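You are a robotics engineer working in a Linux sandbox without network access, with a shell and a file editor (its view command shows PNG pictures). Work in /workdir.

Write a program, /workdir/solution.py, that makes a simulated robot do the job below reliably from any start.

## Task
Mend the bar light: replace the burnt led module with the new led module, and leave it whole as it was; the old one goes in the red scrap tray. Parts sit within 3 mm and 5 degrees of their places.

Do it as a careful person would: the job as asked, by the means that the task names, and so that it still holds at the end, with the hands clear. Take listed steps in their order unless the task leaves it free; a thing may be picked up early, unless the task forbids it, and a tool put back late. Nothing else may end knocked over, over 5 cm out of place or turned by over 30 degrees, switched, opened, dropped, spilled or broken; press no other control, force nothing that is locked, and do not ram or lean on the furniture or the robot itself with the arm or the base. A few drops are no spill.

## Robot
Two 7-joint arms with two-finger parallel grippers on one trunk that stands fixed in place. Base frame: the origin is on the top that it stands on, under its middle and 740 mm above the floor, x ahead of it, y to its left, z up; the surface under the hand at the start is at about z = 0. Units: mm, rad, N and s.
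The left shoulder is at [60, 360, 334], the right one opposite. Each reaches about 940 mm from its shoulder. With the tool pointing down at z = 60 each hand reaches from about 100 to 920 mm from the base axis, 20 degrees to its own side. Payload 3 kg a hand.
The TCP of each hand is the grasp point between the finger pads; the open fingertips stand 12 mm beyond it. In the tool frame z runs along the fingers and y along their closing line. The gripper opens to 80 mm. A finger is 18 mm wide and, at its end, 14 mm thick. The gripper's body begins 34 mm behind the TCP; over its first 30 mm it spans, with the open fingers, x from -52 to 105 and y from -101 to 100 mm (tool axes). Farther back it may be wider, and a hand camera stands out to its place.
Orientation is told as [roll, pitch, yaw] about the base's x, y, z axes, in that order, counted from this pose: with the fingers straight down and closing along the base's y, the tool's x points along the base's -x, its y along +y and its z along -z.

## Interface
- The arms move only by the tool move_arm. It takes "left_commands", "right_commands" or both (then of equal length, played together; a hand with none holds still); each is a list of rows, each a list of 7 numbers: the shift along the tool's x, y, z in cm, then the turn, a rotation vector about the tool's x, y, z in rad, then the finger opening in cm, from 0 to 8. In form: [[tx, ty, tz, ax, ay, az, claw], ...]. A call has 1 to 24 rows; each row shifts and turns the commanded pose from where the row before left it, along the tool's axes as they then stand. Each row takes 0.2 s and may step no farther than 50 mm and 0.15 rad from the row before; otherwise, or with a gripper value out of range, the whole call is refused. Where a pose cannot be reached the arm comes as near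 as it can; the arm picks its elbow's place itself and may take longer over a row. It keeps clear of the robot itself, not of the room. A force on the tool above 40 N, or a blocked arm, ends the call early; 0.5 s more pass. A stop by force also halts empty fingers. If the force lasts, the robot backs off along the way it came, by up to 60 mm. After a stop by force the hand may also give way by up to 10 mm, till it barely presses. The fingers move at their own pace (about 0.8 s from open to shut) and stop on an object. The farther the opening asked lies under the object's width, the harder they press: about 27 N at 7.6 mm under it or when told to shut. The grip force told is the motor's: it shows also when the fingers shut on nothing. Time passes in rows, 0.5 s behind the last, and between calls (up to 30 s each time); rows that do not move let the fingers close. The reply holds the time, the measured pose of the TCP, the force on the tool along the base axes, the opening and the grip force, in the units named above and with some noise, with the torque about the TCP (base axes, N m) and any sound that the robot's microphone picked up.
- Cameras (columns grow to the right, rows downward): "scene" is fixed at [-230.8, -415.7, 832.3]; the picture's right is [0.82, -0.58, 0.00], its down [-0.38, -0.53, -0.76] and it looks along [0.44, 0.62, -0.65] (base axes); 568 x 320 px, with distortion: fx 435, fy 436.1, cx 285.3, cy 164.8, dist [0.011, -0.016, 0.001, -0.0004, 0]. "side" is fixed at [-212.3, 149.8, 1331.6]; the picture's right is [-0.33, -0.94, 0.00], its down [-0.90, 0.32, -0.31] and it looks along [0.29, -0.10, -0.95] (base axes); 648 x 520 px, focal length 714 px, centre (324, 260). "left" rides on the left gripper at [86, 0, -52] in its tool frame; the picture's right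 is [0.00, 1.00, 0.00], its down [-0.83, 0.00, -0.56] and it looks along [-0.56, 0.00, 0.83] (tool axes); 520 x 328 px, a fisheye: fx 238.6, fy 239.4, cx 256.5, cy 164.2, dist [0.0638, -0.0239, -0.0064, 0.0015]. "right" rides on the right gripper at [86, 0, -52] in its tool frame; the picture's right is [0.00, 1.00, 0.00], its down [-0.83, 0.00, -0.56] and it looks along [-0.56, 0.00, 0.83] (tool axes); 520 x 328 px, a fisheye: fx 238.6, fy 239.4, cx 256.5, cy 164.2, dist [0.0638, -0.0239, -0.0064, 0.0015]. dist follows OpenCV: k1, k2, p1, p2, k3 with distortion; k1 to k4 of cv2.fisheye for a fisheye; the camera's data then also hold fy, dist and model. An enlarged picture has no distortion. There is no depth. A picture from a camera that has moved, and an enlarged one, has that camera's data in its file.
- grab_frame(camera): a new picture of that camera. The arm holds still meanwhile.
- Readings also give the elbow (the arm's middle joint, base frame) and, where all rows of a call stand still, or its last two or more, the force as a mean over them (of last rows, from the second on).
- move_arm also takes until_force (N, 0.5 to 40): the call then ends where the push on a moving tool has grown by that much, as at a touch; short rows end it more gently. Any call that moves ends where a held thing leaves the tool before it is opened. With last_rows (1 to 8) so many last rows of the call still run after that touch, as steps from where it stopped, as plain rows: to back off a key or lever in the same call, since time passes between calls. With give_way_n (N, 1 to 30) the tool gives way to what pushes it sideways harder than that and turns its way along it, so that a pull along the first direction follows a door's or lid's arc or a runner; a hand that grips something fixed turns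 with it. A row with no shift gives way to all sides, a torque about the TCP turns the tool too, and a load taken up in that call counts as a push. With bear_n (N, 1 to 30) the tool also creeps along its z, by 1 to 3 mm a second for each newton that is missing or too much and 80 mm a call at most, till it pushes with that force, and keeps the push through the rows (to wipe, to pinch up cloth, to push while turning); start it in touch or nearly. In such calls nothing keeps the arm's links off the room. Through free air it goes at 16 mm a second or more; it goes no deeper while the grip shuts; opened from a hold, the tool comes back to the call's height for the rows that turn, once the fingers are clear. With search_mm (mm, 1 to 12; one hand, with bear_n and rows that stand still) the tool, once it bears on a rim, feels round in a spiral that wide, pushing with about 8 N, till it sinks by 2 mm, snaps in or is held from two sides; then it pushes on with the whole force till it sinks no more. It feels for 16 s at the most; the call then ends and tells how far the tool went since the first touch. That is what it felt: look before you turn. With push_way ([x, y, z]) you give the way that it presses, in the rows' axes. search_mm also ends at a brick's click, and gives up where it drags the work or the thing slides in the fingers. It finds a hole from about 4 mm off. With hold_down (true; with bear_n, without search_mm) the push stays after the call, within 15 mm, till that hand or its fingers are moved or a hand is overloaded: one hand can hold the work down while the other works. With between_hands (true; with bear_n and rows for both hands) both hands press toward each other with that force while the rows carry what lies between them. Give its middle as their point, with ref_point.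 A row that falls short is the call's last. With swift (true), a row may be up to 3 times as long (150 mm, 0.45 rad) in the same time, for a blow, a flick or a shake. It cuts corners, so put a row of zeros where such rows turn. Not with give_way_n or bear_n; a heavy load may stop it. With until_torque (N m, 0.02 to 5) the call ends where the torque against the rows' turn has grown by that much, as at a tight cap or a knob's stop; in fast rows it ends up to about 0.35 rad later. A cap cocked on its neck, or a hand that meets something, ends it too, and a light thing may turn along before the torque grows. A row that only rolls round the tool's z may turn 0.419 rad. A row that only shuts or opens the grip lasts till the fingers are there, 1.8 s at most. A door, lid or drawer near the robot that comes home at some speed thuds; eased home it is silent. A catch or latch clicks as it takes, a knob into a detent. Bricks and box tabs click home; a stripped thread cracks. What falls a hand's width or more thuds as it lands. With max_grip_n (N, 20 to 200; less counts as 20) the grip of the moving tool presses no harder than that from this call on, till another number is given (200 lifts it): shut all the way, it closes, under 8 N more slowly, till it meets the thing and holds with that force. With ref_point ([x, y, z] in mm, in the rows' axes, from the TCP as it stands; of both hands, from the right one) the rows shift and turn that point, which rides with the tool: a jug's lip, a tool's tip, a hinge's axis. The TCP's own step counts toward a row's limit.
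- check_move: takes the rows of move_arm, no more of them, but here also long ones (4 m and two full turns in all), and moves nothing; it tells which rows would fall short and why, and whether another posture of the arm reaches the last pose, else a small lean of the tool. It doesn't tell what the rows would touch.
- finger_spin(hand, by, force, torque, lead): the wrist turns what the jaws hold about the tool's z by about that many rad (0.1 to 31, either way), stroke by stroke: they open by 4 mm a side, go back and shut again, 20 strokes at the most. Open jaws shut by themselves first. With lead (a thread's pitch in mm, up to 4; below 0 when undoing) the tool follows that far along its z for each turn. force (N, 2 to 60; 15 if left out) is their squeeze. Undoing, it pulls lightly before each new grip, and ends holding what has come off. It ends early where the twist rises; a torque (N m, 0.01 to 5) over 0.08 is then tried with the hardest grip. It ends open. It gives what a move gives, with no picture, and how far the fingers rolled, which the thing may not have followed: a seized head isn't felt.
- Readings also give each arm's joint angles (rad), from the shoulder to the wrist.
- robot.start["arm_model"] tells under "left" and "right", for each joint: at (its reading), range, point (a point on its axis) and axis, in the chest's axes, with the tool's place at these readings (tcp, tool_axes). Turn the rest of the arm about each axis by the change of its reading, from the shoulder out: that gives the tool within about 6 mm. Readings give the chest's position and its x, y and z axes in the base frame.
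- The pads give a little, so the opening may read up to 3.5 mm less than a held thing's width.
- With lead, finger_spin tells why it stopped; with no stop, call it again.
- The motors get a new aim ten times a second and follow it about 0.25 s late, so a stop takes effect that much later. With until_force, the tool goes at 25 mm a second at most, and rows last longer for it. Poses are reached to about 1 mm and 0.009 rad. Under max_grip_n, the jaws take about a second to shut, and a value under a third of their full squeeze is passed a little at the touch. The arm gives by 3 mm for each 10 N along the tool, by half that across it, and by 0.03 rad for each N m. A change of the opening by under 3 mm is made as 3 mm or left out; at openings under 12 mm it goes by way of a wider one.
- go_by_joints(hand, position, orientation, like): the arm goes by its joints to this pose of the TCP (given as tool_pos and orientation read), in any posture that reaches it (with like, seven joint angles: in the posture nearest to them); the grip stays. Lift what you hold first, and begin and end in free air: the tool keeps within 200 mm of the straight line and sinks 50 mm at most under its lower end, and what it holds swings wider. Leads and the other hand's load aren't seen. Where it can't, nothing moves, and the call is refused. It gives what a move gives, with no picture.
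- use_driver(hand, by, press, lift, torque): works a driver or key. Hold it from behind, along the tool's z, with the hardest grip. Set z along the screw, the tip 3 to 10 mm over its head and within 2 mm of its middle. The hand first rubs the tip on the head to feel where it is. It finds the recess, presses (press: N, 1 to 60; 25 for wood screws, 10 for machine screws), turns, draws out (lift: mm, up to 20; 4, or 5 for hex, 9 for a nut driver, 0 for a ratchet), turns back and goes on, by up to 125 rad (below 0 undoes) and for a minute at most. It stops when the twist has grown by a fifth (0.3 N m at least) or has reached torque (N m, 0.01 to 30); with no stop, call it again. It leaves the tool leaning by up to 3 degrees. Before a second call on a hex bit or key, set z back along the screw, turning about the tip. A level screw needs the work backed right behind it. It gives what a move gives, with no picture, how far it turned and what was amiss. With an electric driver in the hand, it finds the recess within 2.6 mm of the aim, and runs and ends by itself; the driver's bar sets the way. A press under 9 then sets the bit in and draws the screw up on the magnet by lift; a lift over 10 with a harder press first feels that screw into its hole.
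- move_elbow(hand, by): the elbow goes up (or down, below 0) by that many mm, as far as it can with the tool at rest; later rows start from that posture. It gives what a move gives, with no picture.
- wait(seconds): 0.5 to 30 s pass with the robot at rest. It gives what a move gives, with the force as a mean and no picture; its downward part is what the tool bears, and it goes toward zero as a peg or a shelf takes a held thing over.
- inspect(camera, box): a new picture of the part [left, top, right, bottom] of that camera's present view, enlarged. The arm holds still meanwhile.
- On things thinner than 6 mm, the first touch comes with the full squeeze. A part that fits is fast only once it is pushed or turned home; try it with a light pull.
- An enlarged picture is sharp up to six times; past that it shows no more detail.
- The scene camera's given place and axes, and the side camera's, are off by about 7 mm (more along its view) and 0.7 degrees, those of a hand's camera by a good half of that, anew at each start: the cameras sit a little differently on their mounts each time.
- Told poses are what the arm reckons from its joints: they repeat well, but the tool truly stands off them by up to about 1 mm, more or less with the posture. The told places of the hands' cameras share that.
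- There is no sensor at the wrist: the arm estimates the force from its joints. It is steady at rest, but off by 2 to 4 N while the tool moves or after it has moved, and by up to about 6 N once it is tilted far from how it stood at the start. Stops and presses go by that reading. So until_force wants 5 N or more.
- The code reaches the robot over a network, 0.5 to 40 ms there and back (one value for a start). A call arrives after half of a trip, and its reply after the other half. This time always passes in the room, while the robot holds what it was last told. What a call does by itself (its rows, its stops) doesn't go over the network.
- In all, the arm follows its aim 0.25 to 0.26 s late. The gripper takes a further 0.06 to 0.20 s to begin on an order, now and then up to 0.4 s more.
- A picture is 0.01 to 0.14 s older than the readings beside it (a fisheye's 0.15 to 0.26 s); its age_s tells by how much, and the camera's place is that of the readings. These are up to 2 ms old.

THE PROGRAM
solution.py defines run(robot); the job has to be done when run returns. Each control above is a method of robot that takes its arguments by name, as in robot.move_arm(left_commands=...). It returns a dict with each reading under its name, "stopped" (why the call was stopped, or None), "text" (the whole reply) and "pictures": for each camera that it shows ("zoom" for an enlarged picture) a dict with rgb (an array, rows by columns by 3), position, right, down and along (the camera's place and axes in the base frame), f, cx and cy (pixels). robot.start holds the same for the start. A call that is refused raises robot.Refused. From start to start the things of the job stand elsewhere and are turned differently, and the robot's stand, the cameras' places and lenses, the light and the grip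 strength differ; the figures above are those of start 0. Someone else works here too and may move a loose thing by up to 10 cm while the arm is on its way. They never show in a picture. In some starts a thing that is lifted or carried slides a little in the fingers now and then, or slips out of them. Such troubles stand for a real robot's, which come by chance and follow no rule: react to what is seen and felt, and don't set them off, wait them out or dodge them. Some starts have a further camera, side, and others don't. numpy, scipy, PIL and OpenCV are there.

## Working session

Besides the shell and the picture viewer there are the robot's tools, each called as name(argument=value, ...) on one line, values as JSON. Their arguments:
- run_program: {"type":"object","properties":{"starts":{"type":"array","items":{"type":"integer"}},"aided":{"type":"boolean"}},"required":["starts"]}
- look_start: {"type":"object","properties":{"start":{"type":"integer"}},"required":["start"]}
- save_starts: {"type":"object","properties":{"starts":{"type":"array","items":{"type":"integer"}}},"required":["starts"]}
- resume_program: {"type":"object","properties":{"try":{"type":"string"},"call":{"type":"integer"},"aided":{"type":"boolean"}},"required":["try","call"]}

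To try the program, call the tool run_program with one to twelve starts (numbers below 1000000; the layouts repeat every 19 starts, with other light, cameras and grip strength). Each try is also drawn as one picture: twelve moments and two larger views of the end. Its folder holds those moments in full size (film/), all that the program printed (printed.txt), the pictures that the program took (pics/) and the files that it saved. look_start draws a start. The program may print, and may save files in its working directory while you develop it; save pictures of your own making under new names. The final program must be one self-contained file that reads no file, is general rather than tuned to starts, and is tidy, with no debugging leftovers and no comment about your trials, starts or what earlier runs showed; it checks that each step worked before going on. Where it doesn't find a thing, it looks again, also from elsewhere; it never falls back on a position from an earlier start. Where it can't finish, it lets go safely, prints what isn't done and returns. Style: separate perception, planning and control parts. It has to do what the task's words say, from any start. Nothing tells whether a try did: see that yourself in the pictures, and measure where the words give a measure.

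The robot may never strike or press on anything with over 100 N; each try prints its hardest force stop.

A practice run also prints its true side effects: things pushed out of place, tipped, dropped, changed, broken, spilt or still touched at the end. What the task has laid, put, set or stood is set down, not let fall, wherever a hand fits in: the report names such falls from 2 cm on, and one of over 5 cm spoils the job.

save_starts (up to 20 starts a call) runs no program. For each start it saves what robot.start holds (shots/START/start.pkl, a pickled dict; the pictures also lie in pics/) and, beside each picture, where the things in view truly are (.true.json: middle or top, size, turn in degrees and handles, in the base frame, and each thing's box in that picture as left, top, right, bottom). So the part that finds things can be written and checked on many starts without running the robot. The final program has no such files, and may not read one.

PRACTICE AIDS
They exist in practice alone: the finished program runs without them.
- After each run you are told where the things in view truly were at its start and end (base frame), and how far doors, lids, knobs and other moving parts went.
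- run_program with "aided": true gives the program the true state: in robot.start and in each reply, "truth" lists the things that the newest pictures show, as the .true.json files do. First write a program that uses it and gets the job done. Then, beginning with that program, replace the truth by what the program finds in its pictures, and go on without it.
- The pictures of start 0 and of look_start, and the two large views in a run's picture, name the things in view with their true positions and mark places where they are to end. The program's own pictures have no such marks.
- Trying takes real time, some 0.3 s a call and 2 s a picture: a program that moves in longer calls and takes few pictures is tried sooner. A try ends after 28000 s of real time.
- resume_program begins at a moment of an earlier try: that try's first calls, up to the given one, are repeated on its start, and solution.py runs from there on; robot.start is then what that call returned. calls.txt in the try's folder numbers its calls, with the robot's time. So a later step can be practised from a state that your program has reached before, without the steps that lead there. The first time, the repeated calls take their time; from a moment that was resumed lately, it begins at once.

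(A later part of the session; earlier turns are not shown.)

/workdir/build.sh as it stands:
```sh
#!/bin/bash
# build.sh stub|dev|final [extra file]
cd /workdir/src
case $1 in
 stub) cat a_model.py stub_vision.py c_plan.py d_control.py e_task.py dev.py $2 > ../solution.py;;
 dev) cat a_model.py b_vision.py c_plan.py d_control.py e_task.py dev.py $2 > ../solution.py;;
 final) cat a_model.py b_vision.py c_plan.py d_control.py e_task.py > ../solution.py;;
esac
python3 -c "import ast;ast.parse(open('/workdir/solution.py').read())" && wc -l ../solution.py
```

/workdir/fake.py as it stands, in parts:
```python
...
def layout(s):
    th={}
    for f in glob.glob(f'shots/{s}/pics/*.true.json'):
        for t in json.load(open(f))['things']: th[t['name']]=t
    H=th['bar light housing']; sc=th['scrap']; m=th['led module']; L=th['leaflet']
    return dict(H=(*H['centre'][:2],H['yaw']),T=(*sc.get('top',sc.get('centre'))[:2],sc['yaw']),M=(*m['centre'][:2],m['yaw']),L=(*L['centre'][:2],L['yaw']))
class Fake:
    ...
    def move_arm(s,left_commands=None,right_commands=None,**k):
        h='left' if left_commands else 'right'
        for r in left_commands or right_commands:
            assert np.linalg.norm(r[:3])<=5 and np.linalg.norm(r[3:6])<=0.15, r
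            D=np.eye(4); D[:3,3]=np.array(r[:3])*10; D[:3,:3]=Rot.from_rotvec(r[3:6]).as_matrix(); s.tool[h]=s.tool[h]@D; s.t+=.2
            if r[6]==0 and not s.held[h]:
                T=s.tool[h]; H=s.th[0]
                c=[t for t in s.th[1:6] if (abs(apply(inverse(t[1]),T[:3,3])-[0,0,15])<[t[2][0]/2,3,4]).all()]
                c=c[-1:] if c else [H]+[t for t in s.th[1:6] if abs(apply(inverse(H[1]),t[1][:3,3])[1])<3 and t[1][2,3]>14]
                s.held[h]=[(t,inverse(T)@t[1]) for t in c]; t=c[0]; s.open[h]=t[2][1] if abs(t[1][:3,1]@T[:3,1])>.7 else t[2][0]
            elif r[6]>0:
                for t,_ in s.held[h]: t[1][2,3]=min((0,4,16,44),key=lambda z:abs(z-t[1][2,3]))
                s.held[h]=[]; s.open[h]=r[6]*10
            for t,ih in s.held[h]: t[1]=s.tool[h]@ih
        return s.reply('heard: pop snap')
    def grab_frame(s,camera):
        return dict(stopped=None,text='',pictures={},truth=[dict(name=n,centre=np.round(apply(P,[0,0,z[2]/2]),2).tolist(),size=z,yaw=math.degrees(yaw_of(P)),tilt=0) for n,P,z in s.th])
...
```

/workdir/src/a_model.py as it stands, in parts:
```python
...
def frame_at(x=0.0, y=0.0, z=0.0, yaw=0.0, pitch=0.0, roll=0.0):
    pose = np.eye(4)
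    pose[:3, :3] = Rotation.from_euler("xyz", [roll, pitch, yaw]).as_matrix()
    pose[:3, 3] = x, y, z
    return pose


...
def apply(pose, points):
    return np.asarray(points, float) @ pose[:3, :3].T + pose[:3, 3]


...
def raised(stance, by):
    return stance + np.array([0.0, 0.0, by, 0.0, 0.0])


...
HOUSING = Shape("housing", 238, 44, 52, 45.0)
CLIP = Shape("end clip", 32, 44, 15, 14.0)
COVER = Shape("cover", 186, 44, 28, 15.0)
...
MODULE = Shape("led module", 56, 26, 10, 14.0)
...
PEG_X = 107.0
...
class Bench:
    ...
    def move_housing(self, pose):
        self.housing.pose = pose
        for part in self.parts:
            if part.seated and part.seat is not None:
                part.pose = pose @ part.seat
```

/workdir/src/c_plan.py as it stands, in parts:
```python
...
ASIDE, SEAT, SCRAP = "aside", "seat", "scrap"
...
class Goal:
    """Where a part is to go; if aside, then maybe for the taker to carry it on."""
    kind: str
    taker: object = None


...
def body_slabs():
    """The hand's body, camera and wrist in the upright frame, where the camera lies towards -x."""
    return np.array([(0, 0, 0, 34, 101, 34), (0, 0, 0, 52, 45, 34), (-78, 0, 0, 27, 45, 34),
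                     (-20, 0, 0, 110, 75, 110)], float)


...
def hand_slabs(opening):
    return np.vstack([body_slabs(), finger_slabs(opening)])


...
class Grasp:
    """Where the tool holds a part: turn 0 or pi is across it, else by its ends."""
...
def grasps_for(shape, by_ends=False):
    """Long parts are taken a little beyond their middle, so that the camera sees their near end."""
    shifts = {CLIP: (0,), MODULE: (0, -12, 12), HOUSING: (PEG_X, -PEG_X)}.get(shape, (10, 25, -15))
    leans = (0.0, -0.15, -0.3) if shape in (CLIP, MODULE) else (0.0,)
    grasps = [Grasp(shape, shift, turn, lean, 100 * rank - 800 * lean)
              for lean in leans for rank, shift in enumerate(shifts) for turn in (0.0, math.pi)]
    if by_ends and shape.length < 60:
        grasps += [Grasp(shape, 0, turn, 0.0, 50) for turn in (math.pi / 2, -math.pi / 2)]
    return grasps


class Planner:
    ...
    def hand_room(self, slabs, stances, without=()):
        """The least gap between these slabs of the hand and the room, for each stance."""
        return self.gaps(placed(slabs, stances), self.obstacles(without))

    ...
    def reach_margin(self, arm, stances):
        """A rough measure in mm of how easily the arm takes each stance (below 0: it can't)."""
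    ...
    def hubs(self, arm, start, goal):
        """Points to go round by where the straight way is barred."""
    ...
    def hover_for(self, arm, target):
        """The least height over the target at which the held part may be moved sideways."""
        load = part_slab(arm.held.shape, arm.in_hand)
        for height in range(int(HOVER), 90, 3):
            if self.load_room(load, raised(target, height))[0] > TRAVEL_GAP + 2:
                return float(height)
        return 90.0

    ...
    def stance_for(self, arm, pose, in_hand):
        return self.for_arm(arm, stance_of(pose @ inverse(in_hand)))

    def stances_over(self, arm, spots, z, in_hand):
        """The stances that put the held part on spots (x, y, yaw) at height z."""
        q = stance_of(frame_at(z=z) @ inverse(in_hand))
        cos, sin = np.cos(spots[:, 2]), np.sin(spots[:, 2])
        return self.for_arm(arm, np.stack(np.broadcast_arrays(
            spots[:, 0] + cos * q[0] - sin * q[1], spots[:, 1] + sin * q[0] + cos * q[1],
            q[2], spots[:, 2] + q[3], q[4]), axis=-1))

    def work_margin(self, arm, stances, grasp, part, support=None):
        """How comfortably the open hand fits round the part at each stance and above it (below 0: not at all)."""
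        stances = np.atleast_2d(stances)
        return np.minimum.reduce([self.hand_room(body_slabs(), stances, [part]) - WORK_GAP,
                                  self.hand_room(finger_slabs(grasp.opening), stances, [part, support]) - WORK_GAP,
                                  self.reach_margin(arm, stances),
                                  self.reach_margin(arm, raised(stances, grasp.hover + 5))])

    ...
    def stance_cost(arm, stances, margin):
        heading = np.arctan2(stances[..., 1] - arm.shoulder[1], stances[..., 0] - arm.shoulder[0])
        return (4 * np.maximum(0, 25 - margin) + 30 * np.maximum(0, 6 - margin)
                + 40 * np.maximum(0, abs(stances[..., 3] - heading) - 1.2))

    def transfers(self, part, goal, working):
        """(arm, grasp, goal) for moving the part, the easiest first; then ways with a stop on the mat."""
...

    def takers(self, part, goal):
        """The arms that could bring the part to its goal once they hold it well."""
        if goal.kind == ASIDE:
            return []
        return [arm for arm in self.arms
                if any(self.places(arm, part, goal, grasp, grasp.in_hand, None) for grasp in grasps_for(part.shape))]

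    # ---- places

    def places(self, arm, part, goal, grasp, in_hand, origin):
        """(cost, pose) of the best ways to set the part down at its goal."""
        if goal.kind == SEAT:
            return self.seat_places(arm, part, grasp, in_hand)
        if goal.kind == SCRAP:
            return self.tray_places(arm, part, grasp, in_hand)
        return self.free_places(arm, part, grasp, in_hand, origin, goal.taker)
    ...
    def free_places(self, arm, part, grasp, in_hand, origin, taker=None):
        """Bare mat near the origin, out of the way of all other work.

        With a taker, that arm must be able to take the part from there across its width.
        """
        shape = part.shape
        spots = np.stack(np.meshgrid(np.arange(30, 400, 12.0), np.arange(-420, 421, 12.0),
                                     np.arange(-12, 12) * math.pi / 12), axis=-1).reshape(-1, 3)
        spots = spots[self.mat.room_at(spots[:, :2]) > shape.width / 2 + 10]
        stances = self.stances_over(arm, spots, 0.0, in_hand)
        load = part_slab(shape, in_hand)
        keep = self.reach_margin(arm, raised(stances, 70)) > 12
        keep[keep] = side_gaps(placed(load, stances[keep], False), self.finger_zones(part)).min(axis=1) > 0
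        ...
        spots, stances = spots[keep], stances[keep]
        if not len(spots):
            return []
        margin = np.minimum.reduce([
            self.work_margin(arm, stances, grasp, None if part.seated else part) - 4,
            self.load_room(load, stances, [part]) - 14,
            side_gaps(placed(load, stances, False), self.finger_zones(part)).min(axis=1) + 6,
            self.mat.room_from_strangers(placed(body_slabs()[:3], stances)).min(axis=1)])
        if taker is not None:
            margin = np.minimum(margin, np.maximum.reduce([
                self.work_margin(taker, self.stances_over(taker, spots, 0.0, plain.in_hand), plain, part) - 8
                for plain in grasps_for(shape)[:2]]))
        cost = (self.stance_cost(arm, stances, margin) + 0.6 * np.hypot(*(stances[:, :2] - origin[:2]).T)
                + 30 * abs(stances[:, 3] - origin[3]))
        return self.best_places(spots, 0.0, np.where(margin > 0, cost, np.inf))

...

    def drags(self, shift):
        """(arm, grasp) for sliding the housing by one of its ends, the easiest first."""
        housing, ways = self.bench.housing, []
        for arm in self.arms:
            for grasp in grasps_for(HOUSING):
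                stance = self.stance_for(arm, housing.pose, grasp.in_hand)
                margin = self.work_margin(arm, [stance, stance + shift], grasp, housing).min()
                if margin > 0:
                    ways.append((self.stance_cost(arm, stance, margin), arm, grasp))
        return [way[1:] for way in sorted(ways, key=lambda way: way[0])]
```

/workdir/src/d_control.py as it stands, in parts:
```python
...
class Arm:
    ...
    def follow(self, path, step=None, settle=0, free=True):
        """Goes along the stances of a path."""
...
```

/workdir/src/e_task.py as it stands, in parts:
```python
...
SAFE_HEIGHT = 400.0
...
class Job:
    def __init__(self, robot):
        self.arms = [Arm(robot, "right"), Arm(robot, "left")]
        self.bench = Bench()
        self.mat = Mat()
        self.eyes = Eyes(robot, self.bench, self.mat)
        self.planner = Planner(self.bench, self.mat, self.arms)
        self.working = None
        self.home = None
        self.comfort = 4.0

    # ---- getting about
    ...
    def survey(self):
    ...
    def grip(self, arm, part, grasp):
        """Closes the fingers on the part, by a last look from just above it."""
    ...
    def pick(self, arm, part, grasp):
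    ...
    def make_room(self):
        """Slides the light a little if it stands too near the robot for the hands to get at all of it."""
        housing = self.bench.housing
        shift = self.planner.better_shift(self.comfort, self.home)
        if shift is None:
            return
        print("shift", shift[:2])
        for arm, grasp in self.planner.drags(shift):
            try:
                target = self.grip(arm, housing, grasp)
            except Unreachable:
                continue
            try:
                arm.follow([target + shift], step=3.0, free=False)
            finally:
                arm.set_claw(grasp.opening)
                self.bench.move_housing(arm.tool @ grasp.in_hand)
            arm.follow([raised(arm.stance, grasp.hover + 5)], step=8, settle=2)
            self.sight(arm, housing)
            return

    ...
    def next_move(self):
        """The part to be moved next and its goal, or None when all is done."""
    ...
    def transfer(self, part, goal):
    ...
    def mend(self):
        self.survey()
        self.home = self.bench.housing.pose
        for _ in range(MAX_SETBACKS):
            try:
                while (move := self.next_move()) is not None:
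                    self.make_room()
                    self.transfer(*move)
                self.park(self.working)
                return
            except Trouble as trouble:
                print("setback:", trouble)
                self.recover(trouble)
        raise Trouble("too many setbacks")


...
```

```bash
cd /workdir && sed -i 's/c=c\[-1:\] if c/c=c[:1] if c/' fake.py && cat > fk.sh <<'EOF'
#!/bin/bash
python3 fake.py "$@" 2>&1 | sed -E 's/#[0-9]+ pick //; s/ module//; s/end //; s/\/0\.0;/;/; s/ \{.*//; s/ checks.*real/ real/; s/left/L/; s/right/R/' | tr '\n' '|' | sed 's/=====/\n=/g'; echo
EOF
chmod +x fk.sh; (./fk.sh 0 1 2 3:1 3:-1 4 5 6 7 8 > /tmp/a.txt &  ./fk.sh 9 10 11 12 13 14 15 16 17 18 > /tmp/b.txt; wait); cat /tmp/a.txt /tmp/b.txt | cut -c1-520
```

```text
= 0|L clip g0/0.0; aside|R clip g0/0.0; aside|R cover g10/3.1; aside|slot 0|L burnt g0/0.0; scrap|R new g0/3.1; seat|R cover g10/3.1; seat|L clip g0/0.0; seat|R clip g0/0.0; seat|calls 253 real 3 cpu 3|
= 1|L clip g0/0.0; aside|L clip g0/0.0; aside|L cover g10/0.0; aside|slot 0|L burnt g-12/0.0; scrap|again: the L arm has nowhere to put the burnt|aside|L burnt g-12/0.0; scrap|again: the L arm has nowhere to put the burnt|aside|L burnt g-12/0.0; scrap|again: the L arm has nowhere to put the burnt|aside|L burnt g-12/0.0; scrap|again: the L arm has nowhere to put the burnt|aside|L burnt g-12/0.0; scrap|again: the L arm has nowhere to put the burnt|aside|L burnt g-12/0.0; scrap|again: the L arm has nowhere to put the 
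= 2|shift [16.  8.]|R clip g0/3.1; aside|R clip g0/0.0; aside|R cover g10/3.1; aside|slot 0|L burnt g0/0.0; scrap|R new g0/3.1; seat|R cover g10/3.1; seat|R clip g0/3.1; seat|R clip g0/0.0; seat|calls 249 real 3 cpu 22|
= 3:1|shift [20.  0.]|L clip g0/0.0/-0.15; aside|shift [20.  0.]|setback: neither arm can move the clip|shift [20.  0.]|setback: neither arm can move the clip|shift [20.  0.]|setback: neither arm can move the clip|shift [20.  0.]|setback: neither arm can move the clip|shift [20.  0.]|setback: neither arm can move the clip|shift [20.  0.]|setback: neither arm can move the clip|Not finished: too many setbacks|calls 69 real 2 cpu 24|
= 3:-1|shift [20.  0.]|L clip g0/0.0/-0.15; aside|shift [20.  0.]|setback: neither arm can move the clip|shift [20.  0.]|setback: neither arm can move the clip|shift [20.  0.]|setback: neither arm can move the clip|shift [20.  0.]|setback: neither arm can move the clip|shift [20.  0.]|setback: neither arm can move the clip|shift [20.  0.]|setback: neither arm can move the clip|Not finished: too many setbacks|calls 69 real 2 cpu 26|
= 4|L clip g0/0.0; aside|R clip g0/0.0; aside|R cover g10/3.1; aside|slot 0|L burnt g0/0.0; scrap|R new g0/3.1; seat|R cover g10/3.1; seat|R clip g0/3.1; seat|R clip g0/0.0; seat|calls 239 real 3 cpu 29|
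= 5|L clip g0/0.0; aside|L clip g0/3.1; aside|R cover g10/3.1; aside|slot 0|L burnt g0/0.0; scrap|R new g0/3.1; seat|R cover g10/3.1; seat|L clip g0/0.0; seat|L clip g0/3.1; seat|calls 247 real 3 cpu 31|
= 6|shift [  8. -12.]|R clip g0/0.0; aside|R clip g0/0.0; aside|R cover g10/3.1; aside|slot 0|R burnt g0/3.1; scrap|R new g0/3.1; seat|R cover g10/3.1; seat|R clip g0/0.0; seat|R clip g0/0.0; seat|calls 237 real 2 cpu 34|
= 7|L clip g0/0.0; aside|L clip g0/3.1; aside|L cover g10/0.0; aside|slot 0|L burnt g-12/0.0; scrap|again: the L arm has nowhere to put the burnt|aside|L burnt g-12/0.0; scrap|R new g0/3.1; seat|L cover g10/0.0; seat|L clip g0/0.0; seat|L clip g0/3.1; seat|calls 255 real 3 cpu 37|
= 8|shift [20.  8.]|L clip g0/0.0; aside|R clip g0/0.0; aside|R cover g10/3.1; aside|slot 0|L burnt g0/0.0; scrap|L new g0/0.0; seat|R cover g10/3.1; seat|L clip g0/0.0; seat|R clip g0/0.0; seat|calls 261 real 3 cpu 40|

= 9|shift [28.  0.]|setback: neither arm can move the clip|shift [28.  0.]|setback: neither arm can move the clip|shift [28.  0.]|setback: neither arm can move the clip|shift [28.  0.]|setback: neither arm can move the clip|shift [28.  0.]|setback: neither arm can move the clip|shift [28.  0.]|setback: neither arm can move the clip|Not finished: too many setbacks|calls 45 real 1 cpu 2|
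= 10|L clip g0/0.0; aside|R clip g0/0.0; aside|R cover g10/3.1; aside|slot 0|L burnt g0/0.0; scrap|setback: neither arm can move the new|setback: neither arm can move the new|setback: neither arm can move the new|setback: neither arm can move the new|setback: neither arm can move the new|setback: neither arm can move the new|Not finished: too many setbacks|calls 147 real 3 cpu 4|
= 11|L clip g0/0.0; aside|L clip g0/0.0; aside|R cover g10/3.1; aside|slot 0|L burnt g-12/0.0; scrap|L new g0/0.0; seat|R cover g10/3.1; seat|L clip g0/0.0; seat|L clip g0/0.0; seat|calls 244 real 3 cpu 7|
= 12|L clip g0/0.0; aside|R clip g0/0.0; aside|R cover g10/3.1; aside|slot 0|R burnt g0/3.1; aside*|L burnt g0/3.1; scrap|R new g0/3.1; seat|R cover g10/3.1; seat|R clip g0/3.1; seat|R clip g0/0.0; seat|calls 258 real 3 cpu 11|
= 13|L clip g0/0.0; aside|R clip g0/0.0; aside|R cover g10/3.1; aside|slot 0|L burnt g0/0.0; scrap|R new g0/1.6; aside*|R new g0/0.0; seat|R cover g10/3.1; seat|L clip g0/0.0; seat|R clip g0/0.0; seat|calls 278 real 4 cpu 15|
= 14|L clip g0/0.0; aside|R clip g0/0.0; aside|R cover g10/3.1; aside|slot 0|L burnt g0/0.0; scrap|R new g0/1.6; aside*|R new g0/3.1; seat|R cover g10/3.1; seat|R clip g0/3.1; seat|R clip g0/0.0; seat|calls 262 real 3 cpu 18|
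= 15|shift [ 16. -24.]|R clip g0/3.1; aside|R clip g0/0.0/-0.15; aside|R cover g10/3.1; aside|slot 0|R burnt g0/3.1; aside*|R burnt g0/3.1; aside*|R burnt g0/3.1; aside*|R burnt g0/3.1; aside*|R burnt g0/3.1; aside*|R burnt g0/3.1; aside*|R burnt g0/3.1; aside*|R burnt g0/3.1; aside*|R burnt g0/3.1; aside*|R burnt g0/3.1; aside*|R burnt g0/3.1; aside*|R burnt g0/3.1; aside*|R burnt g0/3.1; aside*|R burnt g0/3.1; aside*|R burnt g0/3.1; aside*|R burnt g0/3.1; aside*|R burnt g0/3.1; aside*|R burnt g0/3.1; aside*|R bur
= 16|L clip g0/0.0; aside|R clip g0/0.0/-0.3; aside|R cover g10/3.1; aside|slot 0|R burnt g0/3.1; aside*|R burnt g0/3.1; aside*|R burnt g0/3.1; aside*|R burnt g0/3.1; aside*|R burnt g0/3.1; aside*|R burnt g0/3.1; aside*|R burnt g0/3.1; aside*|R burnt g0/3.1; aside*|R burnt g0/3.1; aside*|R burnt g0/3.1; aside*|R burnt g0/3.1; aside*|R burnt g0/3.1; aside*|R burnt g0/3.1; aside*|R burnt g0/3.1; aside*|R burnt g0/3.1; aside*|R burnt g0/3.1; aside*|R burnt g0/3.1; aside*|R burnt g0/3.1; aside*|R burnt g0/3.1; aside*|R
= 17|L clip g0/0.0; aside|L clip g0/3.1; aside|R cover g10/3.1; aside|slot 0|L burnt g0/0.0; scrap|R new g0/1.6; aside*|R new g0/3.1; seat|R cover g10/3.1; seat|L clip g0/0.0; seat|L clip g0/3.1; seat|calls 269 real 3 cpu 171|
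= 18|L clip g0/0.0; aside|R clip g0/0.0; #67 pick right end clip g0/0.0/-0.15; #67 pick right end clip g0/0.0/-0.3; #67 pick L end clip g0/0.0/-0.3; setback: neither arm can move the end clip|R clip g0/0.0; #68 pick right end clip g0/0.0/-0.15; #68 pick right end clip g0/0.0/-0.3; #68 pick L end clip g0/0.0/-0.3; setback: neither arm can move the end clip|R clip g0/0.0; #69 pick right end clip g0/0.0/-0.15; #69 pick right end clip g0/0.0/-0.3; #69 pick L end clip g0/0.0/-0.3; setback: neither arm can move the end c
```

```bash
cd /workdir && python3 - <<'EOF'
p='/workdir/src/c_plan.py'; s=open(p).read()
s=s.replace('''    """Where a part is to go; if aside, then maybe for the taker to carry it on."""
    kind: str
    taker: object = None''','''    """Where a part is to go; if aside, then maybe for a taker (arm, grasp) to carry it on."""
    kind: str
    taker: tuple = None''')
old=s[s.index("    def takers("):s.index("    # ---- places")]
s=s.replace(old,'''    def takers(self, part, goal):
        """The best (arm, grasp) for bringing the part to its goal, if it could be picked up at will."""
        ways = []
        for arm in self.arms if goal.kind != ASIDE else ():
            for grasp in grasps_for(part.shape):
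                places = self.places(arm, part, goal, grasp, grasp.in_hand, None)
                if places:
                    ways.append((places[0][0] + grasp.awkwardness, arm, grasp))
        return [way[1:] for way in sorted(ways, key=lambda way: way[0])[:3]]

''')
old=s[s.index("        if taker is not None:"):s.index("        cost = (self.stance_cost(arm, stances, margin) + 0.6")]
s=s.replace(old,'''        if taker is not None:
            next_arm, next_grasp = taker
            next_stances = self.stances_over(next_arm, spots, 0.0, next_grasp.in_hand)
            margin = np.minimum(margin, self.work_margin(next_arm, next_stances, next_grasp, part) - 8)
''')
s=s.replace('''        """Bare mat near the origin, out of the way of all other work.

        With a taker, that arm must be able to take the part from there across its width.
        """''','''        """Bare mat near the origin, out of the way of all other work."""''')
old=s[s.index("    def drags("):]
s=s.replace(old,'''    def drags(self, shift):
        """(arm, part, grasp) for sliding the light by its cover or by an end, the easiest first."""
        housing, cover = self.bench.housing, self.bench.cover
        handles = [(housing, Grasp(HOUSING, end * PEG_X, turn, lean, 200 - 800 * lean))
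                   for end in (1, -1) for turn in (0.0, math.pi) for lean in (0.0, -0.15)]
        if cover.seated:
            handles += [(cover, Grasp(COVER, along, turn, 0.0, 2 * abs(along)))
                        for along in range(-60, 61, 15) for turn in (0.0, math.pi)]
        ways = []
        for arm in self.arms:
            for part, grasp in handles:
                stance = self.stance_for(arm, part.pose, grasp.in_hand)
                margin = self.work_margin(arm, [stance, stance + shift], grasp, part, housing).min()
                if margin > 0:
                    ways.append((self.stance_cost(arm, stance, margin) + grasp.awkwardness, arm, part, grasp))
        return [way[1:] for way in sorted(ways, key=lambda way: way[0])[:4]]
''')
s=s.replace("{CLIP: (0,), MODULE: (0, -12, 12), HOUSING: (PEG_X, -PEG_X)}","{CLIP: (0,), MODULE: (0, -12, 12, -20)}")
open(p,'w').write(s)
p='/workdir/src/e_task.py'; s=open(p).read()
s=s.replace('''        for arm, grasp in self.planner.drags(shift):
            try:
                target = self.grip(arm, housing, grasp)''','''        for arm, handle, grasp in self.planner.drags(shift):
            try:
                target = self.grip(arm, handle, grasp)''')
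s=s.replace('''                self.bench.move_housing(arm.tool @ grasp.in_hand)''','''                self.bench.move_housing(frame_at(*(arm.stance - target)[:2]) @ housing.pose)''')
s=s.replace('''                while (move := self.next_move()) is not None:
''','''                while (move := self.next_move()) is not None:
                    self.moves += 1
                    if self.moves > 16: raise SystemError("too many moves")
''').replace("        self.home = None\n","        self.home = None\n        self.moves = 0\n")
open(p,'w').write(s)
EOF
cat > /tmp/dbg.py <<'EOF'
import sys; sys.path.insert(0,'/workdir'); import os; os.chdir('/workdir')
from fake import *
import fake
G=fake.G; globals().update(G)
def until(seed,slot,stop):
    f=Fake(seed,layout(seed),slot); job=Job(f); job.survey(); job.home=job.bench.housing.pose
    while True:
        m=job.next_move()
        if stop(job,m): return job,m
        job.make_room(); job.transfer(*m)
np.set_printoptions(precision=2,suppress=True,linewidth=200)
job,m=until(10,0,lambda j,m:m[0] is j.bench.spare); P=job.planner; arm=job.arms[0]; part=m[0]
for g in grasps_for(MODULE,True):
    q=P.stance_for(arm,part.pose,g.in_hand)
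    if abs(q[3]-2.2)<.5: print(g.shift,g.turn,g.lean,q,P.hand_room(body_slabs(),q,[part]),P.reach_margin(arm,[q,raised(q,30)]))
job,m=until(1,0,lambda j,m:m[0] is j.bench.burnt); P=job.planner
arm,g,st=next(P.transfers(*m,job.working)); job.pick(arm,m[0],g)
for c,pose in P.places(arm,m[0],st,g,arm.in_hand,arm.stance):
    q=P.stance_for(arm,pose,arm.in_hand); h=P.hover_for(arm,q); print(c,q,h,P.reach_margin(arm,[q,raised(q,h),raised(q,h+10)]),arm.stance,P.hubs(arm,arm.stance,q))
job,m=until(18,0,lambda j,m:m[0] is j.bench.clips[1]); P=job.planner; print(job.working.stance, job.working.name)
for arm,g,st in P.transfers(*m,job.working):
    q=P.stance_for(arm,m[0].pose,g.in_hand); print(arm.name,q)
arm=job.working; print(P.reach_margin(arm,arm.stance),P.hand_room(hand_slabs(60),arm.stance))
EOF
python3 /tmp/dbg.py
```

```text
slot 0
0 3.141592653589793 0.0 [ 97.   228.    26.     2.22  -0.  ] [11.82] [-22.31 -38.07]
-12 3.141592653589793 0.0 [104.22 218.42  26.     2.22  -0.  ] [8.] [-13.11 -27.98]
12 3.141592653589793 0.0 [ 89.78 237.58  26.     2.22  -0.  ] [23.82] [-31.15 -47.87]
-20 3.141592653589793 0.0 [109.04 212.03  26.     2.22  -0.  ] [8.] [ -6.8  -21.12]
0 3.141592653589793 -0.15 [ 97.   228.    27.05   2.22  -0.15] [7.62] [-11.29 -11.29]
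-12 3.141592653589793 -0.15 [104.22 218.42  27.05   2.22  -0.15] [-4.38] [ 0.09 -0.48]
12 3.141592653589793 -0.15 [ 89.78 237.58  27.05   2.22  -0.15] [19.62] [-22.48 -22.48]
-20 3.141592653589793 -0.15 [109.04 212.03  27.05   2.22  -0.15] [-7.02] [7.75 6.68]
0 3.141592653589793 -0.3 [ 97.   228.    28.1    2.22  -0.3 ] [5.26] [-4.77 -4.77]
-12 3.141592653589793 -0.3 [104.22 218.42  28.1    2.22  -0.3 ] [-6.74] [6.69 6.69]
12 3.141592653589793 -0.3 [ 89.78 237.58  28.1    2.22  -0.3 ] [17.26] [-16.07 -16.07]
-20 3.141592653589793 -0.3 [109.04 212.03  28.1    2.22  -0.3 ] [-14.74] [14.4 14.4]
slot 0
96.5556701190696 [ 246.   -390.     18.     -3.14   -0.  ] 25.0 [21.82 13.88 10.05] [150.51 -99.51  55.    -0.79   0.  ] [array([ 346.3 , -406.18]), array([155.19, -86.07]), array([ 220.  , -244.76]), array([ 198.26, -244.76]), array([210., -20.])]
[  78.   -120.     38.5    -0.52    0.  ] left
right [148.17 133.96  58.     1.88  -0.  ]
right [148.17 133.96  59.05   1.88  -0.15]
right [148.17 133.96  60.1    1.88  -0.3 ]
left [148.17 133.96  60.1   -4.4   -0.3 ]
[12.68] [11.5]
```

```bash
cd /workdir && cat > src/x_hand.py <<'EOF'


def MAIN(job):
    R, L = job.arms
    robot = job.eyes.robot
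    for arm in job.arms:
        arm.follow([raised(arm.stance, SAFE_HEIGHT - arm.stance[2])])
    R.follow([np.array([400, -420, 400, 0, 0.0]), np.array([450, -420, 330, 0, 0.0])])
    L.follow([np.array([330, 200, 400, 0, 0.0])])
    # left camera looks level towards -y at the right hand
    L.follow([np.array([400, 0, 400, -1.57, 0]), np.array([400, -100, 420, -1.57, -0.95])], settle=3)
    for yaw, x in ((0, 450), (-0.8, 430), (-1.57, 400), (1.57, 400)):
        R.follow([np.array([x, -400, 330, yaw, 0.0])], settle=3)
        robot.grab_frame(camera="left")
        robot.inspect(camera="left", box=[160, 70, 360, 260])
EOF
./build.sh stub x_hand.py
```

```text
1341 ../solution.py
```

run_program(starts=[0], aided=true)

```text
start 0: the program ran to its end; ended at 24 s after 18 calls; force stops 0; side effects: none; picture: runs/015_start0/film.png
truly, at the start (base frame, mm): bar light housing middle [241.0, 62.0, 26.0], turned -73.0 degrees; led module middle [218.0, 242.0, 17.0], turned -71.0 degrees; glare frame middle [241.0, 62.0, 25.0], turned -73.0 degrees; opal diffuser middle [241.0, 62.0, 36.0], turned -73.0 degrees; end clip middle [211.0, 160.0, 52.0], turned -73.0 degrees; end clip middle [272.0, -37.0, 52.0], turned -73.0 degrees; scrap top [230.0, -290.0, 4.0], turned -90.0 degrees; leaflet middle [447.0, 95.0, 133.0], turned -93.0 degrees; black antistatic tote middle [500.0, 440.0, 28.0], turned -91.0 degrees; red scrap tray middle [230.0, -290.0, 15.0], turned -90.0 degrees; module rest middle [218.0, 242.0, 6.0], turned 19.0 degrees; price list book middle [500.0, -410.0, 8.0], turned -94.0 degrees
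truly, at the end (base frame, mm): bar light housing middle [241.0, 62.0, 26.0], turned -73.0 degrees; led module middle [218.0, 242.0, 17.0], turned -71.0 degrees; glare frame middle [241.0, 62.0, 25.0], turned -73.0 degrees; opal diffuser middle [241.0, 62.0, 36.0], turned -73.0 degrees; end clip middle [211.0, 160.0, 52.0], turned -73.0 degrees; end clip middle [272.0, -37.0, 52.0], turned -73.0 degrees; scrap top [230.0, -290.0, 4.0], turned -90.0 degrees; price list book middle [500.0, -410.0, 8.0], turned -94.0 degrees; red scrap tray middle [230.0, -290.0, 15.0], turned -90.0 degrees; leaflet middle [447.0, 95.0, 133.0], turned -93.0 degrees; cream tape roll middle [300.0, -700.0, 24.0], turned -90.0 degrees
calls 18 checks 0 failed 0 pics 8 t 24.2 real 34 cpu 1
```

```bash
cd /workdir && cat > /tmp/hand.py <<'EOF'
import pickle,cv2,numpy as np,sys
sys.path.insert(0,'/workdir')
exec(open('/workdir/src/a_model.py').read())
S=[s for s in pickle.load(open('/workdir/runs/015_start0/shots.pkl','rb')) if s['kind']=='zoom']
out=[]
for s in S:
    p=s['pic']; im=cv2.imdecode(p['png'],1)[...,::-1].copy(); im=cv2.resize(im,None,fx=1.5,fy=1.5)
    r=s['reply']; T=frame_at(*r['right_tool_pos'],r['right_orientation'][2])
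    Rm=np.array([p['right'],p['down'],p['along']])
    def pr(P):
        c=(apply(T,P)-p['position'])@Rm.T; return ((c[:,:2]/c[:,2:]*p['f']+[p['cx'],p['cy']])*1.5).astype(int)
    yaw=r['right_orientation'][2]
    for z in (0,34,54,74,94):
        P=np.array([[x,0,z] for x in range(-120,61,20)]) if abs(yaw)<1 else np.array([[-86,y,z] for y in range(-60,61,20)])
        for q,w in zip(pr(P),P): cv2.circle(im,tuple(map(int,q)),2,(0,0,255) if w[0]*w[1]==0 and (w[0]==0 or abs(yaw)>1) else (0,255,255),-1)
    out.append(im)
cv2.imwrite('/workdir/v/hand.png',np.vstack([np.hstack(out[:2]),np.hstack(out[2:])]))
EOF
python3 /tmp/hand.py
```

```text
(no output)
```

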